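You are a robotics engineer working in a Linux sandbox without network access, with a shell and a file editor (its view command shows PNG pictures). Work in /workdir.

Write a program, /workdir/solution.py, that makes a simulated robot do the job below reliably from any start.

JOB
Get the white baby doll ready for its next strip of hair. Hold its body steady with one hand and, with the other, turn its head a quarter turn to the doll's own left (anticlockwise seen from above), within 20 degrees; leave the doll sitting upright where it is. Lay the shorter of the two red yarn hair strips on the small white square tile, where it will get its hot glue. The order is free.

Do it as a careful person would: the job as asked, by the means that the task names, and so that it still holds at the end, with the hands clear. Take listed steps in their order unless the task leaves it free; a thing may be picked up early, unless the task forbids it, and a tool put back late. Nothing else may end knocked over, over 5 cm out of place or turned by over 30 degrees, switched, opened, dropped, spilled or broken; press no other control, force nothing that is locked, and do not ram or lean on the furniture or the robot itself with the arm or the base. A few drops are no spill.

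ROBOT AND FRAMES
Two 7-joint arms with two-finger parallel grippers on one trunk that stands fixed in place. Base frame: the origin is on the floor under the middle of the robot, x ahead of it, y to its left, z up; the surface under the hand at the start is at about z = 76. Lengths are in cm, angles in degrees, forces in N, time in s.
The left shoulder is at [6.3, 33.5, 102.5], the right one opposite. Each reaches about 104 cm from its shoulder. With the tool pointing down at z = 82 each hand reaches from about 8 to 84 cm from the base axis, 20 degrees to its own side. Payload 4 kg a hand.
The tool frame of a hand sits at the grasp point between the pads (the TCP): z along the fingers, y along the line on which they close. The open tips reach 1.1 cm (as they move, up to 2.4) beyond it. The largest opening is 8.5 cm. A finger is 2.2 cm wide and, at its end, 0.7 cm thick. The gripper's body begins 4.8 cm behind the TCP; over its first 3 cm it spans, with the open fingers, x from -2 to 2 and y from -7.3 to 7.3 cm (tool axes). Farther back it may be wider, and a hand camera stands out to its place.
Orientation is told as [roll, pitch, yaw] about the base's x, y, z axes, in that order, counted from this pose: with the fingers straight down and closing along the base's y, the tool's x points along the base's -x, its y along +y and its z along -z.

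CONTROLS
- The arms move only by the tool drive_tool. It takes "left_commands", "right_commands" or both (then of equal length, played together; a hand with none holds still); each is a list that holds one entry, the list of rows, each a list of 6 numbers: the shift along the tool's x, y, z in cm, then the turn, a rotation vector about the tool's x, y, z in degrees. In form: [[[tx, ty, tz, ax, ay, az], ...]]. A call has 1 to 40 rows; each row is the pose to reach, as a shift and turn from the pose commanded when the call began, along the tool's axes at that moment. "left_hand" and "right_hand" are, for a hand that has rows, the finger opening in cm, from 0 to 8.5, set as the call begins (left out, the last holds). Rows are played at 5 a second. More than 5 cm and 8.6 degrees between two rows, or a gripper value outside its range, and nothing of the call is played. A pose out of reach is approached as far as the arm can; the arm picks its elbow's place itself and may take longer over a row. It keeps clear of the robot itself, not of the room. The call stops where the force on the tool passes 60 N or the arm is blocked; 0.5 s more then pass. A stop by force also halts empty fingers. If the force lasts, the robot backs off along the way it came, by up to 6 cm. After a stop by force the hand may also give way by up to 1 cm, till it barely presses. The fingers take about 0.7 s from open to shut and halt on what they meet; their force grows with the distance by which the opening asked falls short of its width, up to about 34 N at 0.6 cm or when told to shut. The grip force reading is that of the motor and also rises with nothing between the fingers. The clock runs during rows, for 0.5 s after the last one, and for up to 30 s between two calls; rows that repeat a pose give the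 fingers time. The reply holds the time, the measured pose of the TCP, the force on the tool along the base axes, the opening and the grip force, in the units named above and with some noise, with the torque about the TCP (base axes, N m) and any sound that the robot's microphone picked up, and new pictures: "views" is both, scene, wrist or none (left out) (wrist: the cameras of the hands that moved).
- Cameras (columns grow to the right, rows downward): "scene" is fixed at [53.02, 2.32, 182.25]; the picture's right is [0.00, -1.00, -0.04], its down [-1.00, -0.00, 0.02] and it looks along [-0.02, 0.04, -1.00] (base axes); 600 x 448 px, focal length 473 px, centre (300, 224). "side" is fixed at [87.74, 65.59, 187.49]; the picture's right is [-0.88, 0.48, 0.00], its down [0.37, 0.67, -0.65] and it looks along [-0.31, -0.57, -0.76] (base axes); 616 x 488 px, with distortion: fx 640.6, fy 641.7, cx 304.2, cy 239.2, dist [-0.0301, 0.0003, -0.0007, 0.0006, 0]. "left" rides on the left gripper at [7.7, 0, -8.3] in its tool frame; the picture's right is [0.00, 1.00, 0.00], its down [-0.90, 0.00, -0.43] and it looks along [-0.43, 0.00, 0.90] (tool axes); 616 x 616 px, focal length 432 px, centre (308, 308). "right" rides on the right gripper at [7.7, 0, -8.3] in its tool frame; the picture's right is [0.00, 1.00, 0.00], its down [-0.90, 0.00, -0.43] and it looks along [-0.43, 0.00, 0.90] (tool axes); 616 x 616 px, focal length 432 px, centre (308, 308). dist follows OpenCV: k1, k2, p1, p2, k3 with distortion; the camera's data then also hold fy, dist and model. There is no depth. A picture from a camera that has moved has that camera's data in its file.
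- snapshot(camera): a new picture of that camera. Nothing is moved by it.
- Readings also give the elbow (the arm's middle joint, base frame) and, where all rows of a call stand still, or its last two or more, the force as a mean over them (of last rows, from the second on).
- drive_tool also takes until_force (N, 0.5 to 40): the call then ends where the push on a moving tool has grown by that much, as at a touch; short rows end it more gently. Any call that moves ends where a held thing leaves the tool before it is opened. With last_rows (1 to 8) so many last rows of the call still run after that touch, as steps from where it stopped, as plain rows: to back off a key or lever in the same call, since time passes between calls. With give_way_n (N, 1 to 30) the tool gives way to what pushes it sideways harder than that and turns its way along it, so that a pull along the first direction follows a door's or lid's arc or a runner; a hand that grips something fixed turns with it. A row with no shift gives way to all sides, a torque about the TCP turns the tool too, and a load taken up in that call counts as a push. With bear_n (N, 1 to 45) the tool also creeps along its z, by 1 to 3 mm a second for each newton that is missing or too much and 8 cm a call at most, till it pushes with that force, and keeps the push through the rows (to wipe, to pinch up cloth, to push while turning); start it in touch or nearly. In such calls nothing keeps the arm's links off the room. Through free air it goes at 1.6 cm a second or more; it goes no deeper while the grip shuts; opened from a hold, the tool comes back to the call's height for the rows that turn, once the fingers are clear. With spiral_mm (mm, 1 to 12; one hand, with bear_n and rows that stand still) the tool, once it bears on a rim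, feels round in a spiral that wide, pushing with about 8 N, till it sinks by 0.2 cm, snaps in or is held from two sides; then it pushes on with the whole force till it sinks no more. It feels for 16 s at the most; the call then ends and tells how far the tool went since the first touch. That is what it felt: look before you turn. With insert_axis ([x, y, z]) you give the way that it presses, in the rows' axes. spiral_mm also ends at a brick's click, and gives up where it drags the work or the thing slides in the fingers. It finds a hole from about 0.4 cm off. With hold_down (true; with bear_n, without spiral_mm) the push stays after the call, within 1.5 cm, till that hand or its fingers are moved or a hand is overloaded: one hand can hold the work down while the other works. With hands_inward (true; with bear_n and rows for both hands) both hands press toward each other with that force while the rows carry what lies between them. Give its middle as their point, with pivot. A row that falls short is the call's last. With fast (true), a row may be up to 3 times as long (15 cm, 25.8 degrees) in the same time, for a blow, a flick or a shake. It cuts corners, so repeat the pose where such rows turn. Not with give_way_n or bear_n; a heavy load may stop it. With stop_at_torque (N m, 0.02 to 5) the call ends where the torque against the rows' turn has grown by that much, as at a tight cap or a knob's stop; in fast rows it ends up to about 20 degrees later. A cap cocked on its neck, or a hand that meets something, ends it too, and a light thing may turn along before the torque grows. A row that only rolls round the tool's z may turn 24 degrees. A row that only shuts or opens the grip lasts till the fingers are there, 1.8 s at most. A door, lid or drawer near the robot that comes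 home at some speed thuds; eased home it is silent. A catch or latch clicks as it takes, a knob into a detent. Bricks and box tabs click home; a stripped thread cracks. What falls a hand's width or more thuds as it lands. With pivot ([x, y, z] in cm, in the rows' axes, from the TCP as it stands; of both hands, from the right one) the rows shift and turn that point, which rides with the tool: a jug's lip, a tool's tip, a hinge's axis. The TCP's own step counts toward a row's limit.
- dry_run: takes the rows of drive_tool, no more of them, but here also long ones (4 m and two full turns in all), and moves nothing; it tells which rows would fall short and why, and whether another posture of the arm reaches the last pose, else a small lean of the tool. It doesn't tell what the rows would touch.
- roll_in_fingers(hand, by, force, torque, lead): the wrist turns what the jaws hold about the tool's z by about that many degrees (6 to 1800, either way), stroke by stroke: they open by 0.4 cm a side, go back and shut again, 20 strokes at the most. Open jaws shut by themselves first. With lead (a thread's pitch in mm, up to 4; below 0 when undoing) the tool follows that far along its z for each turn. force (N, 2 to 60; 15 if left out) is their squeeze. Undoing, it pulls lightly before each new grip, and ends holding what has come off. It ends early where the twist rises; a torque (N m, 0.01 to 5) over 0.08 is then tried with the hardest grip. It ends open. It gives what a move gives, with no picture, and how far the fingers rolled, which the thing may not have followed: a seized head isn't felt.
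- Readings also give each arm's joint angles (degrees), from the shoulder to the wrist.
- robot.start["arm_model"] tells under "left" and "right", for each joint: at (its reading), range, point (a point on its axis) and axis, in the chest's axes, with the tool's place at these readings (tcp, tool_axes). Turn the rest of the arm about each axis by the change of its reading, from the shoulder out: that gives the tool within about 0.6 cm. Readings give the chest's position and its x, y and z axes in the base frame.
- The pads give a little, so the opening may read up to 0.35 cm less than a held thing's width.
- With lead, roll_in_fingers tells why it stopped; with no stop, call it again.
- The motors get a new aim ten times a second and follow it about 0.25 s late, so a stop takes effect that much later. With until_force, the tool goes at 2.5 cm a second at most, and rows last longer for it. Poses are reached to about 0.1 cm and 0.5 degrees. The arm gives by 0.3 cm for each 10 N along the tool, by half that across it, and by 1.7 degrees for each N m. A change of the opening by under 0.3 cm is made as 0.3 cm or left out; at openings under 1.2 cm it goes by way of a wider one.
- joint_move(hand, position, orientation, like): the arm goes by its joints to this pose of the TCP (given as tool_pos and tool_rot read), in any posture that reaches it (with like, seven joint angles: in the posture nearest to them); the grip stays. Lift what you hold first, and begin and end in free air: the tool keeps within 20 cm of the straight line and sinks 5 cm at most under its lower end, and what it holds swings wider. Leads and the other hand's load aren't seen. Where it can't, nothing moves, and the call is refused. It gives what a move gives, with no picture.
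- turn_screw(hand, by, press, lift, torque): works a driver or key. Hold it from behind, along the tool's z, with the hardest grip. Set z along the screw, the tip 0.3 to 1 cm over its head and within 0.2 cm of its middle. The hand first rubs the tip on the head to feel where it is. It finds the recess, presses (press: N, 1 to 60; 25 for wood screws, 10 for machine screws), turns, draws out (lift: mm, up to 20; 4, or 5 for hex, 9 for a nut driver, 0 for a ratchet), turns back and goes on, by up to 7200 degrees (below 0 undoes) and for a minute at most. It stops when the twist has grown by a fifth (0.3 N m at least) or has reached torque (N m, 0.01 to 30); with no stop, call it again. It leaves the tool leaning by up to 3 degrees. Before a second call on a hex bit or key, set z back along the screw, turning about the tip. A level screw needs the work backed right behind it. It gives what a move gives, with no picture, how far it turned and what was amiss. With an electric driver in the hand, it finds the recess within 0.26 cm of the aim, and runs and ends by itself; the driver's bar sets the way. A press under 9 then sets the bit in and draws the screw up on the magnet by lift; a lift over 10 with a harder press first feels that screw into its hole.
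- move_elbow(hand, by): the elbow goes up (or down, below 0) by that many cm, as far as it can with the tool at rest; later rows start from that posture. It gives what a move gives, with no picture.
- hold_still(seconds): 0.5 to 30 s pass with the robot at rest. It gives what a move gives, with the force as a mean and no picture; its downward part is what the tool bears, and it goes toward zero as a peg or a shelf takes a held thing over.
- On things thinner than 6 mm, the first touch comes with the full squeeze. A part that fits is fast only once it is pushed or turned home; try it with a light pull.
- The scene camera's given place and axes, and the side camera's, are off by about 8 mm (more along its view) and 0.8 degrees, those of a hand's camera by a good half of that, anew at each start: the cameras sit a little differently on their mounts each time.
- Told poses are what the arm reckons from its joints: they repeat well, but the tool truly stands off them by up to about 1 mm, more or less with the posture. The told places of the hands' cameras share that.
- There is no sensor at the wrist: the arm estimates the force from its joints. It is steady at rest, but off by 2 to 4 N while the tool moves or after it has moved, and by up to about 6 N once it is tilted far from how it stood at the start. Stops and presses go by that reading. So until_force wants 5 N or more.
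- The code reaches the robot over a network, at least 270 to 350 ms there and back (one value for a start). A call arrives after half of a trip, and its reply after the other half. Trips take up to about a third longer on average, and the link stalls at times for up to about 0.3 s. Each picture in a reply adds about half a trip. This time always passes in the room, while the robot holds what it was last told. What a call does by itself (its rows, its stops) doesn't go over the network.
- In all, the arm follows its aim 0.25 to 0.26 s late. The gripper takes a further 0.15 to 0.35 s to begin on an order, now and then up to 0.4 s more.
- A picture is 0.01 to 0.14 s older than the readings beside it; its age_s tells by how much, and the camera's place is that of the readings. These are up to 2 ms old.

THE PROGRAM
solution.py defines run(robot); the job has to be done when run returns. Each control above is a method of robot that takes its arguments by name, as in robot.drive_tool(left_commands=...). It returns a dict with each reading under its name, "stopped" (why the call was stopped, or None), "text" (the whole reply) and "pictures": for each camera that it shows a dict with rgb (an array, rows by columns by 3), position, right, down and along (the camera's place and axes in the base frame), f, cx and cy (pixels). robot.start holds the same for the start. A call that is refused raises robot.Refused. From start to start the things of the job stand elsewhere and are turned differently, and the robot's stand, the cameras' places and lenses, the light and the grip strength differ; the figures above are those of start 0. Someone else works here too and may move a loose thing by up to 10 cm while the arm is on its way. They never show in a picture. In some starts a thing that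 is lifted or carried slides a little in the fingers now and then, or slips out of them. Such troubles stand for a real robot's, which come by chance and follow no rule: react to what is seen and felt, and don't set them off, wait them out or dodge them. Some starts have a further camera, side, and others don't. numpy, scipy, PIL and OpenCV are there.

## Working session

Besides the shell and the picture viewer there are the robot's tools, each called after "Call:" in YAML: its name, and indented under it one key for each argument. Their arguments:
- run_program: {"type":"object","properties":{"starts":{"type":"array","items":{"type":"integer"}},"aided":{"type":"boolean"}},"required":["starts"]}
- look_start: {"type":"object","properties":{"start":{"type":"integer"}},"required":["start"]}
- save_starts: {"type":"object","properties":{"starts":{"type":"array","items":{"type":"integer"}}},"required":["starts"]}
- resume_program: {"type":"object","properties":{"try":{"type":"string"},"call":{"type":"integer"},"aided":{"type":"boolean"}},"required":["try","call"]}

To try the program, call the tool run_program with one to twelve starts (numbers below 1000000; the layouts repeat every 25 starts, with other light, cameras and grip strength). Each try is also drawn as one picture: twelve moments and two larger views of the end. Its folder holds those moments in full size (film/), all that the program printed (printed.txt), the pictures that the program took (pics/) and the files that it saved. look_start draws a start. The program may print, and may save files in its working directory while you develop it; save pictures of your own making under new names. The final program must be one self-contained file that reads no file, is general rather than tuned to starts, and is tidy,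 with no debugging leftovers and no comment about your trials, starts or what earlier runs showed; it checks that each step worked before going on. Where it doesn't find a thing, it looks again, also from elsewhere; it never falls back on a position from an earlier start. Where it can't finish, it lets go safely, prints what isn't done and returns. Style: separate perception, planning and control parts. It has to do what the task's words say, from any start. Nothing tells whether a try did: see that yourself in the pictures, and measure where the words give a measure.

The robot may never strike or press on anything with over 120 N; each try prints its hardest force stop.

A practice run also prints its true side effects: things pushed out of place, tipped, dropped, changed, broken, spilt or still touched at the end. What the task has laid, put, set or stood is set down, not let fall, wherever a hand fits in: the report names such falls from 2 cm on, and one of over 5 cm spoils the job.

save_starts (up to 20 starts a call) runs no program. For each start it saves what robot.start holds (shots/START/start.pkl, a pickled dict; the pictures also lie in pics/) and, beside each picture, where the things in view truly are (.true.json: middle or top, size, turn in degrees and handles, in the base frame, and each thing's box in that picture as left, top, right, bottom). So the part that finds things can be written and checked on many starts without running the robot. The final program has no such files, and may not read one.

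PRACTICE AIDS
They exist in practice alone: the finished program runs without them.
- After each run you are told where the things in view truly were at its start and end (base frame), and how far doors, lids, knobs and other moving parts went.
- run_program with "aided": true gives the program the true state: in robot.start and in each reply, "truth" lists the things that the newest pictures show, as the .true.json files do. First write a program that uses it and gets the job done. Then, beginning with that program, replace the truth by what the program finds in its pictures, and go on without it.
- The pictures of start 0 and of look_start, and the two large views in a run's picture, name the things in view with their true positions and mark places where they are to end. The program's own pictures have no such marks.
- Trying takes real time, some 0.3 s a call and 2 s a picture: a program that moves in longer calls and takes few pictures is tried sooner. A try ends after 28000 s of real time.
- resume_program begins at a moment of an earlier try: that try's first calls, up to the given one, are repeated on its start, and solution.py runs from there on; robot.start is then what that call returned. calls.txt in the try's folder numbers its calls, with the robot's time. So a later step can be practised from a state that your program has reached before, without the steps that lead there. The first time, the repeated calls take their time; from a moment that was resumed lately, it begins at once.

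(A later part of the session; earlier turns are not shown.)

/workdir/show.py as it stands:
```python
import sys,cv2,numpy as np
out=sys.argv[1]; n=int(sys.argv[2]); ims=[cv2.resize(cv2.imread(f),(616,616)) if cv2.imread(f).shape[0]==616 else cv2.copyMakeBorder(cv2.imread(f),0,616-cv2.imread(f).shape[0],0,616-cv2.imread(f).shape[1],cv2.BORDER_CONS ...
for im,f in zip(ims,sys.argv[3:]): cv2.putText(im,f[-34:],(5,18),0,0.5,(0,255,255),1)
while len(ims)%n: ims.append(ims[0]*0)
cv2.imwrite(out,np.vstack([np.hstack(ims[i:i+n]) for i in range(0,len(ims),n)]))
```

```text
right -> [ 64.   0. 100.] err 0.11 0.3 q [35.7, 59.4, 38.7, 20.0, -33.5, 104.2, -67.8] F [-0.1, -1.1, 0.6] gap 8.53 0.2 t 9.2 None
right -> [64.  0. 96.] err 0.13 0.3 q [36.3, 58.1, 29.6, 30.2, -24.9, 95.1, 23.1] F [0.0, -0.5, 0.4] gap 8.53 0.0 t 12.9 None
right -> [ 64. -15.  96.] err 0.09 0.5 q [0.9, 42.3, -2.7, 67.9, -30.3, 70.5, 97.7] F [0.1, 0.3, -1.1] gap 8.53 0.1 t 15.8 None
right -> [ 56. -30. 105.] err 0.14 0.4 q [20.3, 28.3, 29.5, 70.9, -13.6, 84.5, 7.4] F [0.4, 0.2, -1.6] gap 8.53 0.0 t 19.5 None
left -> [ 54.  12. 103.] err 0.08 0.2 q [28.1, 30.4, 8.5, 68.5, -4.5, 81.4, 69.7] F [0.2, 0.7, 1.4] gap 8.53 0.1 t 22.8 None
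left -> [62.  0. 98.] err 0.10 0.2 q [57.6, 38.7, 37.2, 74.9, -12.3, 50.7, -25.2] F [1.0, -0.8, 0.3] gap 8.53 0.1 t 26.0 None
left -> [52.  0. 93.] err 0.04 0.2 q [92.6, 40.9, 59.5, 112.3, -6.2, 11.3, -45.0] F [0.0, 0.0, 1.5] gap 8.53 0.1 t 28.1 None
left -> [53.  0. 86.] err 0.05 0.4 q [45.2, 50.7, -20.3, 118.2, 115.0, 70.8, -159.5] F [-0.5, -0.4, 2.7] gap 8.53 0.1 t 34.8 None
left -> [54.  5. 98.] err 0.06 0.4 q [19.5, 25.4, -34.4, 107.5, 71.3, 45.0, -99.0] F [1.5, -0.3, 1.0] gap 8.53 0.2 t 37.3 None
left -> [ 69.  10. 102.] err 0.19 0.3 q [12.6, 30.9, -26.8, 97.5, 87.1, 36.8, -98.5] F [1.0, -1.5, 1.7] gap 8.53 0.1 t 39.3 None
left -> [82.3 13.6 90. ] err 0.20 0.6 q [3.3, 64.6, -48.0, 43.4, 57.0, 64.0, -38.2] F [-0.2, -0.4, 2.4] gap 8.53 0.0 t 41.7 None
left -> [84.3 15.6 82. ] err 0.08 0.4 q [1.5, 71.0, -46.4, 44.8, 61.1, 56.4, -39.6] F [1.2, -0.6, 0.3] gap 8.53 0.1 t 43.7 None
left -> [69. 18. 96.] err 0.08 0.5 q [-10.4, 43.7, -51.0, 80.2, 55.4, 55.1, -52.7] F [0.9, -0.2, 1.9] gap 8.53 0.2 t 46.2 None
left -> [50. 18. 89.] err 0.18 0.3 q [-33.7, 44.3, -71.8, 113.3, 57.0, 42.1, -21.0] F [-0.5, -0.1, 2.8] gap 8.53 0.0 t 48.4 None

start 14: the program ran to its end; ended at 50 s after 27 calls; force stops 0; side effects: none; picture: runs/008_start14/film.png
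truly, at the start (base frame, cm): baby doll middle [53.8, -20.0, 79.5], turned -90.0 degrees; doll head middle [54.0, -20.0, 86.0], turned to -0.0 degrees (shut 0.0, open 90.0); yarn hair strip middle [75.3, -6.4, 76.1], its own corners [[74.2, -0.8, 76.1], [72.0, -9.3, 76.1], [78.5, -9.0, 76.1], [79.0, -3.3, 76.1]], 100% lying open; drip tile middle [40.0, -2.0, 76.3], turned -90.0 degrees; silicone finger cap middle [54.8, 0.7, 76.7], turned 161.0 degrees; silicone finger cap middle [60.0, 2.3, 76.7], turned -137.0 degrees; silicone finger cap middle [63.0, 10.1, 76.7], turned -161.0 degrees; doll left arm middle [55.6, -16.5, 80.5], turned to -0.0 degrees (shut 0.0, open 60.0); glue gun trigger middle [66.3, 14.9, 77.7], turned to -0.0 degrees (shut 0.0, open 17.0); glue gun switch middle [67.3, 19.4, 79.5], slid to 0.8 (shut 0.0, open 0.8); doll right arm middle [55.6, -23.5, 80.5], turned to -0.0 degrees (shut 0.0, open 60.0); hot glue gun middle [67.9, 14.2, 77.7], turned -30.0 degrees; yarn end middle [71.2, 4.0, 76.1], its own corners [[70.2, 5.8, 76.1], [71.6, 1.9, 76.1], [71.9, 2.0, 76.1], [71.3, 4.7, 76.1]], 100% lying open; glue gun stand middle [73.7, 12.5, 77.7], turned to 0.0 degrees (shut 70.0, open 0.0); loaded glue stick middle [63.3, 23.6, 77.7], slid to 0.0 (shut 0.0, open 11.0); doll left leg middle [56.9, -17.5, 77.1], turned to -0.0 degrees (shut 0.0, open 80.0)
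truly, at the end (base frame, cm): baby doll middle [53.8, -20.0, 79.5], turned -90.0 degrees; doll head middle [54.0, -20.0, 86.0], turned to -0.0 degrees (shut 0.0, open 90.0); yarn hair strip middle [75.3, -6.4, 76.1], its own corners [[74.2, -0.8, 76.1], [72.0, -9.3, 76.1], [78.5, -9.0, 76.1], [79.0, -3.3, 76.1]], 100% lying open; drip tile middle [40.0, -2.0, 76.3], turned -90.0 degrees; silicone finger cap middle [54.8, 0.7, 76.7], turned 161.0 degrees; doll left arm middle [55.6, -16.5, 80.5], turned to -0.0 degrees (shut 0.0, open 60.0); silicone finger cap middle [60.0, 2.3, 76.7], turned -137.0 degrees; doll left leg middle [56.9, -17.5, 77.1], turned to -0.0 degrees (shut 0.0, open 80.0); doll right arm middle [55.6, -23.5, 80.5], turned to -0.0 degrees (shut 0.0, open 60.0); silicone finger cap middle [63.0, 10.1, 76.7], turned -161.0 degrees; doll right leg middle [56.9, -22.6, 77.1], turned to -0.0 degrees (shut 0.0, open 80.0); display base middle [55.0, -53.5, 76.6], turned -90.0 degrees; glue gun trigger middle [66.3, 14.9, 77.7], turned to -0.0 degrees (shut 0.0, open 17.0); moss bag middle [62.9, -41.0, 77.0]; hot glue gun middle [67.9, 14.2, 77.7], turned -30.0 degrees; loaded glue stick middle [63.3, 23.6, 77.7], slid to 0.0 (shut 0.0, open 11.0)
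truly, parts that move: doll head turns from 0 (shut) to 90 (open) degrees: -0 at the start, -0 to -0 on the way, -0 at the end; doll left arm turns from 0 (shut) to 60 (open) degrees: -0 at the start, -0 to -0 on the way, -0 at the end; glue gun trigger turns from 0 (shut) to 17 (open) degrees: -0 at the start, -0 to -0 on the way, -0 at the end; glue gun switch slides from 0 (shut) to 8 (open) mm: 8 at the start, 8 to 8 on the way, 8 at the end; doll right arm turns from 0 (shut) to 60 (open) degrees: -0 at the start, -0 to -0 on the way, -0 at the end; glue gun stand turns from 70 (shut) to 0 (open) degrees: 0 at the start, 0 to 0 on the way, 0 at the end; loaded glue stick slides from 0 (shut) to 110 (open) mm: 0 at the start, 0 to 0 on the way, 0 at the end; doll left leg turns from 0 (shut) to 80 (open) degrees: -0 at the start, -0 to -0 on the way, -0 at the end
right -> [ 46. -42. 105.] err 0.08 0.3 q [-48.9, 21.6, -51.6, 87.7, 16.9, 79.1, 66.2] F [0.1, -2.7, -1.4] gap 8.52 0.0 t 3.5 None
right -> [ 50. -28. 103.] err 0.13 0.4 q [-17.2, 23.2, -35.0, 84.9, 13.7, 76.2, -19.3] F [-0.2, -3.3, 0.3] gap 8.52 0.1 t 6.2 None
right -> [ 54. -20. 100.] err 0.13 0.1 q [0.5, 30.1, -24.5, 77.8, 12.4, 74.9, -70.2] F [0.1, -2.4, 2.0] gap 8.52 0.1 t 8.8 None
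right -> [ 54. -20.  96.] err 0.08 0.2 q [-11.5, 37.2, -46.3, 82.0, 27.5, 72.3, 7.8] F [-0.6, -2.4, 1.0] gap 8.52 0.0 t 12.8 None
right -> [ 54. -35.  96.] err 0.12 0.4 q [-54.9, 54.4, -73.1, 83.3, 22.4, 71.6, 77.8] F [-0.7, -2.6, -1.6] gap 8.52 0.1 t 16.4 None
right -> [ 46. -50. 105.] err 0.10 0.4 q [-53.8, 24.2, -46.2, 82.8, 17.2, 80.8, 7.2] F [1.0, -1.9, -1.0] gap 8.52 0.0 t 20.9 None
left -> [ 44.  -8. 103.] err 0.06 0.4 q [47.5, 35.9, 1.0, 59.0, -0.5, 85.4, 43.0] F [2.1, 0.3, -0.3] gap 8.52 0.0 t 24.2 None
left -> [ 52. -20.  98.] err 0.13 0.4 q [69.7, 49.2, 29.8, 51.6, -2.7, 66.8, -51.5] F [2.7, -1.2, 0.3] gap 8.52 0.0 t 27.5 None
left -> [ 42. -20.  93.] err 0.06 0.2 q [93.7, 46.7, 34.1, 82.1, 26.6, 44.2, -89.3] F [1.8, -0.7, -0.8] gap 8.52 0.2 t 30.4 None
left -> [ 43. -20.  86.] err 0.09 0.3 q [93.9, 58.8, 24.5, 87.4, 64.0, 47.3, -133.0] F [0.2, 0.2, -0.2] gap 8.52 0.1 t 34.0 None
left -> [ 44. -15.  98.] err 0.13 0.5 q [73.9, 34.6, 7.7, 85.0, 42.2, 52.1, -91.8] F [1.8, 0.9, 0.1] gap 8.52 0.1 t 37.0 None
left -> [ 59. -10. 102.] err 0.18 0.2 q [66.1, 35.7, 16.3, 84.7, 53.1, 40.4, -91.4] F [0.6, -0.4, -0.7] gap 8.52 0.1 t 39.6 None
left -> [72.3 -6.4 90. ] err 0.10 0.3 q [33.8, 58.0, -7.7, 45.1, 25.0, 58.6, -46.6] F [1.9, -0.3, -2.1] gap 8.52 0.0 t 42.2 None
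left -> [74.3 -4.4 82. ] err 0.07 0.3 q [31.7, 63.1, -6.5, 48.7, 25.5, 49.6, -46.8] F [3.1, -1.9, -1.0] gap 8.52 0.1 t 44.4 None
left -> [59. -2. 96.] err 0.09 0.2 q [37.2, 35.7, -7.0, 78.3, 27.4, 50.3, -57.1] F [-0.3, -0.9, -2.4] gap 8.52 0.0 t 47.2 None
left -> [40. -2. 89.] err 0.05 0.5 q [27.7, 25.9, -24.7, 113.2, 28.9, 25.2, -27.4] F [0.6, -1.7, 0.5] gap 8.52 0.0 t 49.3 None

start 9: the program ran to its end; ended at 48 s after 27 calls; force stops 0; side effects: none; picture: runs/008_start9/film.png
truly, at the start (base frame, cm): baby doll middle [58.8, -15.0, 79.5], turned -90.0 degrees; doll head middle [59.0, -15.0, 86.0], turned to -0.0 degrees (shut 0.0, open 90.0); yarn hair strip middle [80.3, -1.3, 76.1], its own corners [[79.2, 4.2, 76.1], [77.0, -4.3, 76.1], [83.5, -4.0, 76.1], [84.0, 1.7, 76.1]], 100% lying open; drip tile middle [45.0, 3.0, 76.3], turned -90.0 degrees; silicone finger cap middle [59.8, 5.8, 76.7], turned 161.0 degrees; silicone finger cap middle [65.0, 7.3, 76.7], turned -137.0 degrees; doll right arm middle [60.6, -18.5, 80.5], turned to -0.0 degrees (shut 0.0, open 60.0); silicone finger cap middle [68.0, 15.1, 76.7], turned -161.0 degrees; doll left arm middle [60.6, -11.5, 80.5], turned to -0.0 degrees (shut 0.0, open 60.0); glue gun trigger middle [71.3, 20.0, 77.7], turned to -0.0 degrees (shut 0.0, open 17.0); glue gun switch middle [72.2, 24.4, 79.5], slid to 0.8 (shut 0.0, open 0.8); loaded glue stick middle [68.3, 28.7, 77.7], slid to 0.0 (shut 0.0, open 11.0); doll right leg middle [61.9, -17.5, 77.1], turned to -0.0 degrees (shut 0.0, open 80.0); hot glue gun middle [72.9, 19.2, 77.7], turned -30.0 degrees; doll left leg middle [61.9, -12.5, 77.1], turned to -0.0 degrees (shut 0.0, open 80.0)
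truly, at the end (base frame, cm): baby doll middle [58.8, -15.0, 79.5], turned -90.0 degrees; doll head middle [59.0, -15.0, 86.0], turned to -0.0 degrees (shut 0.0, open 90.0); yarn hair strip middle [80.3, -1.3, 76.1], its own corners [[79.2, 4.2, 76.1], [77.0, -4.3, 76.1], [83.5, -4.0, 76.1], [84.0, 1.7, 76.1]], 100% lying open; drip tile middle [45.0, 3.0, 76.3], turned -90.0 degrees; silicone finger cap middle [59.8, 5.8, 76.7], turned 161.0 degrees; doll left arm middle [60.6, -11.5, 80.5], turned to -0.0 degrees (shut 0.0, open 60.0); silicone finger cap middle [65.0, 7.3, 76.7], turned -137.0 degrees; doll left leg middle [61.9, -12.5, 77.1], turned to -0.0 degrees (shut 0.0, open 80.0); doll right arm middle [60.6, -18.5, 80.5], turned to -0.0 degrees (shut 0.0, open 60.0); silicone finger cap middle [68.0, 15.1, 76.7], turned -161.0 degrees; doll right leg middle [61.9, -17.5, 77.1], turned to -0.0 degrees (shut 0.0, open 80.0); display base middle [60.0, -48.5, 76.6], turned -90.0 degrees; glue gun trigger middle [71.3, 20.0, 77.7], turned to -0.0 degrees (shut 0.0, open 17.0); moss bag middle [67.9, -36.0, 77.0]; yarn end middle [76.2, 9.0, 76.1], its own corners [[75.2, 10.8, 76.1], [76.6, 6.9, 76.1], [76.9, 7.0, 76.1], [76.3, 9.7, 76.1]], 100% lying open; hot glue gun middle [72.9, 19.2, 77.7], turned -30.0 degrees
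truly, parts that move: doll head turns from 0 (shut) to 90 (open) degrees: -0 at the start, -0 to -0 on the way, -0 at the end; doll right arm turns from 0 (shut) to 60 (open) degrees: -0 at the start, -0 to -0 on the way, -0 at the end; doll left arm turns from 0 (shut) to 60 (open) degrees: -0 at the start, -0 to -0 on the way, -0 at the end; glue gun trigger turns from 0 (shut) to 17 (open) degrees: -0 at the start, -0 to -0 on the way, -0 at the end; glue gun switch slides from 0 (shut) to 8 (open) mm: 8 at the start, 8 to 8 on the way, 8 at the end; loaded glue stick slides from 0 (shut) to 110 (open) mm: 0 at the start, 0 to 0 on the way, 0 at the end; doll right leg turns from 0 (shut) to 80 (open) degrees: -0 at the start, -0 to -0 on the way, -0 at the end; doll left leg turns from 0 (shut) to 80 (open) degrees: -0 at the start, -0 to -0 on the way, -0 at the end
right -> [ 51. -37. 105.] err 0.04 0.3 q [-33.0, 25.9, -43.8, 80.0, 17.6, 81.4, 59.4] F [-0.9, -0.7, 0.2] gap 8.53 0.0 t 3.6 None
right -> [ 55. -23. 103.] err 0.07 0.5 q [-4.2, 29.4, -26.9, 73.6, 13.4, 79.7, -22.3] F [-0.4, -1.2, -0.1] gap 8.53 0.1 t 6.4 None
right -> [ 59. -15. 100.] err 0.10 0.3 q [10.5, 37.8, -16.6, 62.7, 10.0, 81.0, -70.2] F [-0.8, -0.7, 0.0] gap 8.53 0.0 t 9.2 None
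right -> [ 59. -15.  96.] err 0.07 0.2 q [0.9, 42.8, -36.7, 67.4, 24.7, 77.2, 9.8] F [-0.6, -2.5, 1.2] gap 8.53 0.1 t 13.2 None
right -> [ 59. -30.  96.] err 0.10 0.5 q [-43.0, 53.3, -64.5, 75.3, 17.5, 70.9, 78.4] F [-0.1, -0.2, -0.8] gap 8.53 0.2 t 16.1 None
right -> [ 51. -45. 105.] err 0.08 0.2 q [-37.3, 25.8, -35.6, 77.6, 15.0, 81.3, 1.9] F [0.7, -1.4, 0.8] gap 8.53 0.0 t 19.9 None
left -> [ 49.  -3. 103.] err 0.04 0.1 q [34.7, 36.7, -10.9, 58.2, 6.6, 85.7, 46.0] F [-2.0, 3.5, -0.8] gap 8.53 0.0 t 23.2 None
left -> [ 57. -15.  98.] err 0.05 0.3 q [58.8, 46.2, 17.4, 55.0, 6.7, 63.1, -50.8] F [-0.8, 2.4, 0.9] gap 8.53 0.0 t 26.6 None
left -> [ 47. -15.  93.] err 0.05 0.3 q [91.2, 44.6, 39.5, 89.7, 24.0, 34.6, -83.3] F [-0.8, 2.2, 3.2] gap 8.53 0.1 t 29.0 None
left -> [ 48. -15.  86.] err 0.12 0.1 q [93.8, 58.4, 34.0, 95.9, 69.1, 35.1, -138.5] F [0.0, 0.7, 2.7] gap 8.53 0.0 t 32.6 None
left -> [ 49. -10.  98.] err 0.11 0.3 q [58.9, 31.7, -4.3, 90.3, 52.1, 49.8, -94.3] F [-0.8, -0.2, 3.4] gap 8.53 0.0 t 35.0 None
left -> [ 64.  -5. 102.] err 0.17 0.5 q [50.7, 34.5, 3.9, 86.2, 62.9, 38.4, -92.4] F [-0.4, 1.2, 2.8] gap 8.53 0.0 t 37.0 None
left -> [77.3 -1.3 90. ] err 0.13 0.3 q [25.4, 61.7, -18.0, 38.6, 32.8, 61.7, -42.3] F [0.4, 0.7, 2.6] gap 8.53 0.0 t 39.6 None
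left -> [79.3  0.7 82. ] err 0.11 0.4 q [22.6, 66.9, -18.2, 42.3, 35.5, 53.0, -43.5] F [-1.0, 1.3, 0.7] gap 8.53 0.0 t 41.9 None
left -> [64.  3. 96.] err 0.06 0.4 q [22.6, 38.2, -19.5, 75.8, 34.2, 51.2, -53.8] F [-0.5, 2.2, 2.2] gap 8.53 0.1 t 44.8 None
left -> [45.  3. 89.] err 0.15 0.3 q [8.1, 29.5, -38.5, 111.4, 35.9, 28.7, -24.3] F [-0.2, 0.6, 1.1] gap 8.53 0.1 t 46.8 None

start 13: the program ran to its end; ended at 48 s after 27 calls; force stops 0; side effects: none; picture: runs/008_start13/film.png
truly, at the start (base frame, cm): baby doll middle [53.8, -15.0, 79.5], turned -90.0 degrees; doll head middle [54.0, -15.0, 86.0], turned to -0.0 degrees (shut 0.0, open 90.0); yarn hair strip middle [75.3, -1.4, 76.1], its own corners [[74.2, 4.2, 76.1], [72.0, -4.3, 76.1], [78.5, -4.0, 76.1], [79.0, 1.7, 76.1]], 100% lying open; drip tile middle [40.0, 3.0, 76.3], turned -90.0 degrees; silicone finger cap middle [54.8, 5.7, 76.7], turned 161.0 degrees; doll left arm middle [55.6, -11.5, 80.5], turned to -0.0 degrees (shut 0.0, open 60.0); silicone finger cap middle [60.0, 7.3, 76.7], turned -137.0 degrees
truly, at the end (base frame, cm): baby doll middle [53.8, -15.0, 79.5], turned -90.0 degrees; doll head middle [54.0, -15.0, 86.0], turned to -0.0 degrees (shut 0.0, open 90.0); yarn hair strip middle [75.3, -1.4, 76.1], its own corners [[74.2, 4.2, 76.1], [72.0, -4.3, 76.1], [78.5, -4.0, 76.1], [79.0, 1.7, 76.1]], 100% lying open; drip tile middle [40.0, 3.0, 76.3], turned -90.0 degrees; silicone finger cap middle [54.8, 5.7, 76.7], turned 161.0 degrees; doll left arm middle [55.6, -11.5, 80.5], turned to -0.0 degrees (shut 0.0, open 60.0); silicone finger cap middle [60.0, 7.3, 76.7], turned -137.0 degrees; doll left leg middle [56.9, -12.5, 77.1],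 turned to -0.0 degrees (shut 0.0, open 80.0); doll right arm middle [55.6, -18.5, 80.5], turned to -0.0 degrees (shut 0.0, open 60.0); silicone finger cap middle [63.0, 15.1, 76.7], turned -161.0 degrees; doll right leg middle [56.9, -17.6, 77.1], turned to -0.0 degrees (shut 0.0, open 80.0); display base middle [55.0, -48.5, 76.6], turned -90.0 degrees; glue gun trigger middle [66.3, 19.9, 77.7], turned to -0.0 degrees (shut 0.0, open 17.0); moss bag middle [62.9, -36.0, 77.0]; yarn end middle [71.2, 9.0, 76.1], its own corners [[70.2, 10.8, 76.1], [71.6, 6.9, 76.1], [71.9, 7.0, 76.1], [71.3, 9.7, 76.1]], 100% lying open; hot glue gun middle [67.9, 19.2, 77.7], turned -30.0 degrees
truly, parts that move: doll head turns from 0 (shut) to 90 (open) degrees: -0 at the start, -0 to -0 on the way, -0 at the end; doll left arm turns from 0 (shut) to 60 (open) degrees: -0 at the start, -0 to -0 on the way, -0 at the end; doll right arm turns from 0 (shut) to 60 (open) degrees: -0 at the start, -0 to -0 on the way, -0 at the end; doll right leg turns from 0 (shut) to 80 (open) degrees: -0 at the start, -0 to -0 on the way, -0 at the end; doll left leg turns from 0 (shut) to 80 (open) degrees: -0 at the start, -0 to -0 on the way, -0 at the end; glue gun trigger turns from 0 (shut) to 17 (open) degrees: -0 at the start, -0 to -0 on the way, -0 at the end; glue gun stand turns from 70 (shut) to 0 (open) degrees: 0 at the start, 0 to 0 on the way, 0 at the end
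right -> [ 46. -37. 105.] err 0.02 0.2 q [13.0, 13.7, 24.3, 90.9, -5.6, 76.8, 82.0] F [-0.7, 0.0, 1.2] gap 8.51 0.0 t 3.5 None
right -> [ 50. -23. 103.] err 0.06 0.3 q [35.3, 22.0, 33.2, 84.9, -12.1, 76.8, -1.5] F [-1.2, 2.0, 0.3] gap 8.51 0.0 t 6.2 None
right -> [ 54. -15. 100.] err 0.05 0.4 q [44.2, 33.0, 41.6, 76.7, -21.8, 78.1, -47.7] F [-0.4, 0.3, 1.2] gap 8.51 0.0 t 8.8 None
right -> [ 54. -15.  96.] err 0.05 0.2 q [31.7, 32.1, 18.6, 80.1, -10.3, 69.8, 33.0] F [0.3, 0.5, 1.5] gap 8.51 0.1 t 12.7 None
right -> [ 54. -30.  96.] err 0.13 0.3 q [-27.0, 33.5, -19.8, 87.0, -20.4, 67.7, 108.9] F [-1.2, -1.2, 0.5] gap 8.51 0.1 t 16.2 None
right -> [ 46. -45. 105.] err 0.08 0.3 q [-13.0, 15.0, 5.3, 88.2, -1.5, 76.6, 18.3] F [-0.9, 0.1, -0.6] gap 8.51 0.1 t 20.0 None
left -> [ 44.  -3. 103.] err 0.06 0.3 q [52.1, 30.8, 16.0, 68.6, -8.1, 82.0, 52.9] F [-0.9, 0.7, 1.2] gap 8.51 0.0 t 23.3 None
left -> [ 52. -15.  98.] err 0.16 0.5 q [75.5, 45.2, 43.2, 65.0, -12.9, 60.2, -42.3] F [-1.1, 0.4, 0.4] gap 8.51 0.1 t 26.8 None
left -> [ 42. -15.  93.] err 0.03 0.3 q [95.7, 42.4, 36.6, 92.7, 30.2, 38.4, -92.3] F [1.1, 0.6, -1.6] gap 8.51 0.1 t 30.2 None
left -> [ 43. -15.  86.] err 0.06 0.2 q [92.9, 54.9, 22.5, 98.3, 73.8, 45.9, -143.9] F [1.4, -1.0, -1.8] gap 8.51 0.0 t 33.6 None
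left -> [ 44. -10.  98.] err 0.14 0.3 q [61.6, 29.7, -8.1, 94.3, 54.0, 53.4, -100.6] F [-1.1, 1.2, -1.2] gap 8.51 0.1 t 36.1 None
left -> [ 59.  -5. 102.] err 0.17 0.1 q [53.3, 30.7, 0.9, 93.0, 67.9, 42.1, -100.6] F [-1.4, -1.5, 0.3] gap 8.51 0.0 t 38.0 None
left -> [72.3 -1.4 90. ] err 0.07 0.2 q [25.3, 54.3, -18.9, 55.1, 35.9, 55.1, -50.2] F [0.1, -0.5, -0.5] gap 8.51 0.1 t 40.5 None
left -> [74.3  0.6 82. ] err 0.04 0.1 q [23.0, 60.3, -17.8, 57.8, 39.0, 46.5, -52.3] F [1.1, 0.7, -1.9] gap 8.51 0.1 t 42.8 None
left -> [59.  3. 96.] err 0.17 0.3 q [24.6, 33.1, -20.1, 85.6, 36.7, 48.4, -61.4] F [0.1, -0.4, -1.6] gap 8.51 0.1 t 45.3 None
left -> [40.  3. 89.] err 0.18 0.1 q [10.1, 25.2, -39.7, 118.4, 37.8, 25.7, -31.3] F [0.2, -0.2, 0.3] gap 8.51 0.1 t 47.5 None
```

```bash
cd /workdir; ls; ls src runs; wc -l src/*.py *.py; cat src/p0_head.py src/p1_view.py
```

```text
dev.py
exp_common.py
fitdoll.py
grid.py
kin0.py
lib0.py
mont.py
pics
runs
shots
show.py
sm.sh
solution.py
src
start0
t1.py
t2.py
tab.py
v
runs:
003_start0
004_start0
005_start0
006_start0
007_start0
008_start1
008_start13
008_start14
008_start31
008_start39
008_start4
008_start7
008_start9

src:
p0_head.py
p1_view.py
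p2_doll.py
   45 src/p0_head.py
  127 src/p1_view.py
  120 src/p2_doll.py
   15 dev.py
   12 exp_common.py
   17 fitdoll.py
   13 grid.py
   25 kin0.py
   39 lib0.py
   10 mont.py
    5 show.py
   76 solution.py
   16 t1.py
   15 t2.py
    9 tab.py
  544 total
"""Turn the doll's head a quarter turn and lay the shorter yarn strip on the tile.

The file has four parts: perception (pictures to places), planning (places to
hand poses), control (poses to robot calls) and the job itself.
Lengths are in cm, angles in degrees, places in the robot's base frame.
"""

from dataclasses import dataclass, replace
from functools import cached_property

import cv2
import numpy as np
from scipy import ndimage
from scipy.spatial.transform import Rotation

TABLE_Z = 76.0
UP = np.array([0.0, 0.0, 1.0])
HANDS = ("left", "right")


def direction(heading):
    """The level unit vector with that heading."""
    return np.array([np.cos(np.radians(heading)), np.sin(np.radians(heading)), 0.0])


def heading_of(vector):
    return float(np.degrees(np.arctan2(vector[1], vector[0])))


def wrap(angle, period=360.0):
    """The same angle, brought within half a period of zero."""
    return (angle + period / 2) % period - period / 2


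def turn_about(axis, angle):
    return Rotation.from_euler(axis, angle, degrees=True).as_matrix()


def level_distance(a, b):
    return float(np.linalg.norm(np.subtract(a, b)[:2]))


def grid_of(*axes):
    """All combinations of the values on the axes, one to a row."""
    return np.stack(np.meshgrid(*axes, indexing="ij"), -1).reshape(-1, len(axes))


# =============================================================================
# Perception
# =============================================================================

CAMERA_IN_TOOL = np.array([7.7, 0.0, -8.3])
CAMERA_AXES_IN_TOOL = np.array([[0.0, 1.0, 0.0], [-0.9026, 0.0, -0.4305], [-0.4305, 0.0, 0.9026]])
FULL_OPENING = 8.5


def sample(image, pixels):
    """The image's values at (column, row) places of any shape; zero outside it."""
    flat = pixels.reshape(-1, 2).astype(np.float32)
    count = len(flat)
    flat = np.pad(flat, ((0, -count % 1024), (0, 0))).reshape(-1, 1024, 2)
    values = cv2.remap(image, flat, None, cv2.INTER_LINEAR, borderValue=0)
    return values.reshape(-1, *image.shape[2:])[:count].reshape(pixels.shape[:-1] + image.shape[2:])


class View:
    """A picture with its camera's geometry, and the feature images made from it."""

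    def __init__(self, picture, mount_shift=None):
        self.rgb = np.asarray(picture["rgb"])[..., :3]
        self.axes = np.array([picture["right"], picture["down"], picture["along"]], float)
        self.origin = np.array(picture["position"], float)
        if mount_shift is not None:
            self.origin += mount_shift @ self.axes
        self.focal = np.array([picture["f"], picture.get("fy", picture["f"])], float)
        self.centre = np.array([picture["cx"], picture["cy"]], float) - 0.5
        self.distortion = picture.get("dist")
        self._edges = {}

    def pixels_of_rays(self, rays):
        """Pixels of points given in the camera's own axes; far outside for those behind it."""
        depth = rays[..., 2:]
        xy = np.where(depth > 0.1, rays[..., :2] / np.maximum(depth, 0.1), 9.0)
        if self.distortion is not None:
            k1, k2, p1, p2, k3 = self.distortion
            x, y = xy[..., 0], xy[..., 1]
            r2 = np.minimum(x * x + y * y, 2.0)
            gain = 1 + r2 * (k1 + r2 * (k2 + r2 * k3))
            xy = np.stack([x * gain + 2 * p1 * x * y + p2 * (r2 + 2 * x * x),
                           y * gain + 2 * p2 * x * y + p1 * (r2 + 2 * y * y)], -1)
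        return xy * self.focal + self.centre

    def project(self, points):
        return self.pixels_of_rays((np.asarray(points, float) - self.origin) @ self.axes.T)

    def shows(self, points, margin=2):
        pixels = self.project(points)
        size = np.array(self.rgb.shape[1::-1])
        return np.all((pixels >= margin) & (pixels < size - 1 - margin), -1)

    def pixels_per_cm(self, point):
        return self.focal[0] / np.linalg.norm(point - self.origin)

    @cached_property
    def balanced(self):
        """Colours as shares of the table mat's colour, which fills most of any view."""
        colours = self.rgb.astype(np.float32) + 4
        coarse = colours[::4, ::4].reshape(-1, 3)
        light = coarse.sum(1)
        return colours / np.median(coarse[light >= np.percentile(light, 45)], axis=0)

    def slopes(self, blur):
        """Slopes of the log colours along columns and rows, and the slope that mere grain has."""
        smooth = np.log(cv2.GaussianBlur(self.balanced, (0, 0), blur) + 0.1)
        along_u = cv2.Sobel(smooth, cv2.CV_32F, 1, 0, scale=1 / 8)
        along_v = cv2.Sobel(smooth, cv2.CV_32F, 0, 1, scale=1 / 8)
        grain = np.median(np.hypot(along_u, along_v)[::3, ::3])
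        return along_u, along_v, float(max(grain, 0.002 / blur))

    def edges(self, blur):
        """Edge field blind to which side is lighter: the slope's doubled angle, of length up to 1."""
        if blur not in self._edges:
            u, v, grain = self.slopes(blur)
            energy = (u * u + v * v).mean(2) + (4 * grain) ** 2
            self._edges[blur] = np.dstack([(u * u - v * v).mean(2), (2 * u * v).mean(2)]) / energy[..., None]
        return self._edges[blur]

    def lightward(self, blur):
        """Edge field that points to the lighter side, of length up to 1."""
        u, v, grain = self.slopes(blur)
        slope = np.dstack([u.mean(2), v.mean(2)])
        return slope / np.sqrt((slope ** 2).sum(2, keepdims=True) + (8 * grain) ** 2)

    @cached_property
    def redness(self):
        """How much of each pixel is red yarn, from 0 to 1; pink and brown count as none."""
        red, green, blue = np.moveaxis(cv2.GaussianBlur(self.balanced, (0, 0), 0.8), 2, 0)
        excess = red - green
        hue = (blue - green) / np.maximum(excess, 1e-3)
        share = (excess / (red + green + 0.1) - 0.05) / 0.25
        return (np.clip(share, 0, 1) * ((hue > -0.35) & (hue < 0.22))).astype(np.float32)


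def unit(vectors):
    return vectors / np.maximum(np.linalg.norm(vectors, axis=-1, keepdims=True), 1e-9)


def measure_mount_shift(picture):
    """How far a hand camera sits off its told place, in its own axes, from its open fingers' outline."""
    view = View(picture)
    field = view.lightward(1.2)
    share = np.linspace(0, 1, 8)[:, None]
    points, tangents, outward = [], [], []
    for side in (-1, 1):
        face = side * FULL_OPENING / 2
        for start, end, out in (((1.02, face + side * 0.1, 0.93), (1.02, face + side * 0.6, 0.93), (1, 0, 0)),
                                ((0.6, face, 1.1), (-0.5, face, 1.1), (0, -side, 0)),
                                ((-1.1, face, 0.4), (-1.1, face, -2.2), (0, -side, 0))):
            points.append(start + share * np.subtract(end, start))
            tangents.append(np.tile(np.subtract(end, start), (len(share), 1)))
            outward.append(np.tile(out, (len(share), 1)))
    points, tangents, outward = (np.vstack(part) @ CAMERA_AXES_IN_TOOL.T for part in (points, tangents, outward))
    points -= CAMERA_AXES_IN_TOOL @ CAMERA_IN_TOOL
    pixels = view.pixels_of_rays(points)
    normals = unit(view.pixels_of_rays(points + 0.01 * tangents) - pixels)[:, ::-1] * [1, -1]
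    normals *= np.sign((normals * (view.pixels_of_rays(points + 0.01 * outward) - pixels)).sum(1, keepdims=True))
    shift = np.zeros(3)
    for reach, count in (((1.1, 1.1, 1.8), 31), ((0.1, 0.1, 0.2), 11)):
        shifts = shift + grid_of(*[np.linspace(-extent, extent, count) for extent in reach])
        scores = (sample(field, view.pixels_of_rays(points - shifts[:, None])) * normals).sum(2).mean(1)
        shift = shifts[np.argmax(scores)]
    return shift, float(scores.max())
```

```bash
cd /workdir; cat src/p2_doll.py; cat dev.py; cat fitdoll.py; cat lib0.py; cat sm.sh
```

```text
# --- The doll ----------------------------------------------------------------

@dataclass(frozen=True)
class Doll:
    foot: np.ndarray  # the point of the table under its neck
    heading: float  # the way its legs point
    score: float

    def point(self, ahead, up):
        return self.foot + ahead * direction(self.heading) + up * UP


# The doll's shape as chains of balls: (ahead, left, up, radius) from its foot.
DOLL_HEAD = [(0.0, 0.0, 10.3, 2.8), (0.0, 0.0, 9.5, 2.6)]
DOLL_TRUNK = [(-0.2, 0.0, 2.6, 2.8), (-0.2, 0.0, 4.8, 2.4)]
DOLL_ARM = [(-0.2, 2.8, 5.4, 1.0), (1.0, 3.6, 4.0, 0.95), (3.0, 3.6, 4.1, 0.6), (3.9, 3.4, 4.4, 0.5)]
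DOLL_LEG = [(0.6, 1.8, 1.3, 1.3), (2.9, 2.7, 1.1, 1.0), (4.9, 2.7, 0.9, 0.65), (5.7, 2.7, 2.0, 0.5)]


def doll_balls():
    """The balls of the doll's shape, the head's first."""
    def chain(joints, steps):
        joints = np.array(joints)
        places = np.linspace(0, len(joints) - 1, steps * (len(joints) - 1) + 1)
        return np.stack([np.interp(places, np.arange(len(joints)), column) for column in joints.T], 1)

    limbs = np.vstack([chain(DOLL_ARM, 3), chain(DOLL_LEG, 3)])
    return np.vstack([DOLL_HEAD, chain(DOLL_TRUNK, 2), limbs, limbs * [1, -1, 1, 1]])


DOLL_BALLS = doll_balls()


def ball_outlines(eye, centres, radii, count):
    """Points on the outline of each ball as seen from the eye, and the surface normals there."""
    sight = centres - eye
    sine = (radii / np.linalg.norm(sight, axis=1))[:, None, None]
    sight = unit(sight)
    across = unit(np.cross(sight, [0.3, 0.9, 0.3]))
    angles = np.linspace(0, 2 * np.pi, count, endpoint=False)[None, :, None]
    ring = np.cos(angles) * across[:, None] + np.sin(angles) * np.cross(sight, across)[:, None]
    normals = np.sqrt(1 - sine ** 2) * ring - sine * sight[:, None]
    return centres[:, None] + np.reshape(radii, (-1, 1, 1)) * normals, normals


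def doll_outline(view, foot, heading, count=24):
    """The visible outline of the doll's shape: points, normals, and the length that each stands for."""
    centres = foot + DOLL_BALLS[:, :3] @ turn_about("z", heading).T
    radii = DOLL_BALLS[:, 3]
    points, normals = (part.reshape(-1, 3) for part in ball_outlines(view.origin, centres, radii, count))
    back = unit(view.origin - points)
    offsets = centres[None] - points[:, None]
    ahead = np.maximum(np.einsum("pbk,pk->pb", offsets, back), 0)
    miss = (offsets ** 2).sum(2) - ahead ** 2
    visible = np.all(miss > (radii - 0.015) ** 2, 1) & (points[:, 2] > TABLE_Z + 0.2)
    return points[visible], normals[visible], np.repeat(radii, count)[visible]


def edge_support(view, blur, points, normals):
    """How well the picture's edges run along an outline at each of its points, from -1 to 1."""
    pixels = view.project(points)
    u, v = np.moveaxis(unit(view.project(points + 0.01 * normals) - pixels), -1, 0)
    field = sample(view.edges(blur), pixels)
    return field[..., 0] * (u * u - v * v) + field[..., 1] * 2 * u * v


def blur_for(view, point, length):
    """The blur, in pixels and of a few sizes only, that suits features of that length at the point."""
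    sizes = np.array([0.8, 1.2, 1.8, 2.7, 4.0])
    return float(sizes[np.argmin(np.abs(np.log(sizes / (length * view.pixels_per_cm(point)))))])


def head_candidates(view, middle, reach, count):
    """The places on the table over which the picture shows something most like a light ball."""
    step = 0.3
    axis = np.arange(-reach, reach + step / 2, step)
    _, _, height, radius = DOLL_HEAD[0]
    centres = grid_of(middle[0] + axis, middle[1] + axis, [TABLE_Z + height])
    seen = view.shows(centres) & (np.linalg.norm(centres - view.origin, axis=1) > 3 * radius)
    if not seen.any():
        return []
    shown = centres[seen]
    blur = blur_for(view, shown.mean(0), 0.12)
    roundness = edge_support(view, blur, *ball_outlines(view.origin, shown, np.full(len(shown), radius), 24)).mean(1)
    whiteness = sample(cv2.blur(view.balanced, (7, 7)).min(2), view.project(shown))
    scores = np.full(len(centres), -1.0)
    scores[seen] = np.where(whiteness > 0.75, roundness, -1)
    image = scores.reshape(len(axis), -1)
    peaks = np.flatnonzero((image == ndimage.maximum_filter(image, 9)) & (image > 0.1))
    return [centres[peak] - height * UP for peak in peaks[np.argsort(-scores[peaks])][:count]]


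def fit_doll(views, foot, headings, reach, step, sharpness):
    """The pose, of those headings and of the places around the foot, whose outline fits the views best."""
    axis = np.arange(-reach, reach + step / 2, step)
    shifts = grid_of(axis, axis, [0.0])
    best = None
    for heading in headings:
        scores = np.zeros(len(shifts))
        for view in views:
            points, normals, lengths = doll_outline(view, foot, heading)
            support = edge_support(view, blur_for(view, foot + 6 * UP, sharpness), points + shifts[:, None], normals)
            scores += support @ lengths / lengths.sum() / len(views)
        if best is None or scores.max() > best.score:
            best = Doll(foot + shifts[np.argmax(scores)], float(wrap(heading)), float(scores.max()))
    return best


def refine_doll(views, doll):
    doll = fit_doll(views, doll.foot, doll.heading + np.arange(-12, 13, 3), 0.45, 0.15, 0.12)
    return fit_doll(views, doll.foot, doll.heading + np.arange(-3, 4), 0.15, 0.05, 0.08)


def find_doll(view, middle, reach):
    """The best fit of the doll within reach of the middle; its score tells how far to trust it."""
    fits = [fit_doll([view], foot, np.arange(0, 360, 10), 0.25, 0.25, 0.15)
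            for foot in head_candidates(view, middle, reach, 5)]
    return refine_doll([view], max(fits, key=lambda fit: fit.score)) if fits else None
import glob,pickle,json,os,time
exec(''.join(open(f).read() for f in sorted(glob.glob('/workdir/src/p*.py'))))
np.set_printoptions(precision=2,suppress=True,linewidth=170)
def load(s): return pickle.load(open(f'/workdir/shots/{s}/start.pkl','rb'))
def truth(s):
    T={}
    for f in glob.glob(f'/workdir/shots/{s}/pics/*.true.json'):
        for t in json.load(open(f))['things']: T[t['name']]=t
    return T
def loadpic(f):
    p=json.load(open(f[:-4]+'.json')); p['rgb']=cv2.imread(f)[...,::-1].copy(); return p
def montage(ims,n,f='/workdir/v/a.png',size=None):
    if size: ims=[cv2.resize(i,size,interpolation=cv2.INTER_AREA) for i in ims]
    while len(ims)%n: ims.append(ims[0]*0)
    cv2.imwrite(f,np.vstack([np.hstack(ims[i:i+n]) for i in range(0,len(ims),n)]))
import dev
from dev import *
d=load(0); ms={h:measure_mount_shift(d['pictures'][h])[0] for h in HANDS}
files=['003_start0/pics/002_right','003_start0/pics/005_right','003_start0/pics/009_right','004_start0/pics/005_left','004_start0/pics/008_left','004_start0/pics/015_right','004_start0/pics/019_right']
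V=[View(loadpic(f'runs/{f}.png'),ms[f.split('_')[-1]]) for f in files]
F=[(np.array([59,-10,76.]),0)]*len(V)
V.append(View(loadpic('runs/005_start0/pics/017_right.png'),ms['right'])); F.append((np.array([59.2,-9.9,76.]),-2))
def draw(v,foot,hd,k=None):
    pts,n,l=doll_outline(v,foot,hd); c=v.project(foot+[1,0,5]); r=v.pixels_per_cm(foot+[0,0,5])*9
    k=240/r
    M=np.array([[k,0,240-k*c[0]],[0,k,240-k*c[1]]]); im=cv2.warpAffine(v.rgb[...,::-1],M,(480,480),flags=cv2.INTER_CUBIC)
    for q in (v.project(pts)-c)*k+240: cv2.circle(im,tuple(np.round(q).astype(int)),1,(0,0,255),-1)
    return im
if __name__=='__main__':
    montage([draw(v,*f) for v,f in zip(V,F)],4)
    for v in V:
        t=time.time(); print(find_doll(v,np.array([55,-5]),20),time.time()-t)
import numpy as np, cv2, pickle
from scipy.spatial.transform import Rotation as Rot
R0=np.diag([-1.,1.,-1.])
def rpy(r): return Rot.from_euler('xyz',r,degrees=True).as_matrix()@R0
def to_rpy(R): return Rot.from_matrix(R@R0.T).as_euler('xyz',degrees=True)
def Rz(a): return Rot.from_euler('z',a,degrees=True).as_matrix()
def Ry(a): return Rot.from_euler('y',a,degrees=True).as_matrix()
def aim(heading,lean,roll=0):
    "fingers lean from straight down toward heading; roll about tool z"
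    return Rz(heading)@Ry(-lean)@R0@Rz(roll)
class Bot:
    def __init__(s,robot): s.r=robot; s.last=dict(robot.start); s.n=0
    def pose(s,h): return np.array(s.last[h+'_tool_pos'],float),rpy(s.last[h+'_tool_rot'])
    def upd(s,r):
        s.last.update(r); return r
    def rows(s,h,wps,step=4.,turn=8.):
        p0,Q0=s.pose(h); p,Q=p0,Q0; out=[]
        for p1,Q1 in wps:
            p1=np.array(p1,float); rv=Rot.from_matrix(Q.T@Q1).as_rotvec()
            n=max(1,int(np.ceil(max(np.linalg.norm(p1-p)/step,np.degrees(np.linalg.norm(rv))/turn))))
            for i in range(1,n+1):
                pi=p+(p1-p)*i/n; Qi=Q@Rot.from_rotvec(rv*i/n).as_matrix()
                out.append([*map(float,Q0.T@(pi-p0)),*map(float,Rot.from_matrix(Q0.T@Qi).as_rotvec(degrees=True))])
            p,Q=p1,Q1
        return out
    def go(s,h,p,Q=None,step=4.,turn=8.,grip=None,hold=0,**k):
        if Q is None: Q=s.pose(h)[1]
        rows=s.rows(h,[(p,Q)],step,turn); rows+= [rows[-1]]*hold
        assert len(rows)<=40,len(rows)
        if grip is not None: k[h+'_hand']=grip
        r=s.upd(s.r.drive_tool(**{h+'_commands':[rows]},**k))
        pe,Qe=s.pose(h)
        print(h,'->',np.round(p,1),'err %.2f %.1f'%(np.linalg.norm(pe-p),np.degrees(Rot.from_matrix(Qe.T@Q).magnitude())),'q',r[h+'_joint angles'],'F',r[h+'_wrist_force'],'gap',r[h+'_finger_gap'],r[h+'_grasp_force'],'t',r['clock'],r['stopped'])
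        return r
    def snap(s,cam,name=None):
        r=s.r.snapshot(camera=cam); s.n+=1
        p=r['pictures'][cam]
        pickle.dump(p,open(f'snap_{s.n:02d}_{name or cam}.pkl','wb'))
        return p
#!/bin/bash
# sm.sh scale cols files...
s=$1; n=$2; shift; shift
python3 show.py v/a.png $n "$@"; python3 -c "
import cv2;im=cv2.imread('v/a.png');cv2.imwrite('v/a.png',cv2.resize(im,None,fx=$s,fy=$s,interpolation=cv2.INTER_AREA))"
```

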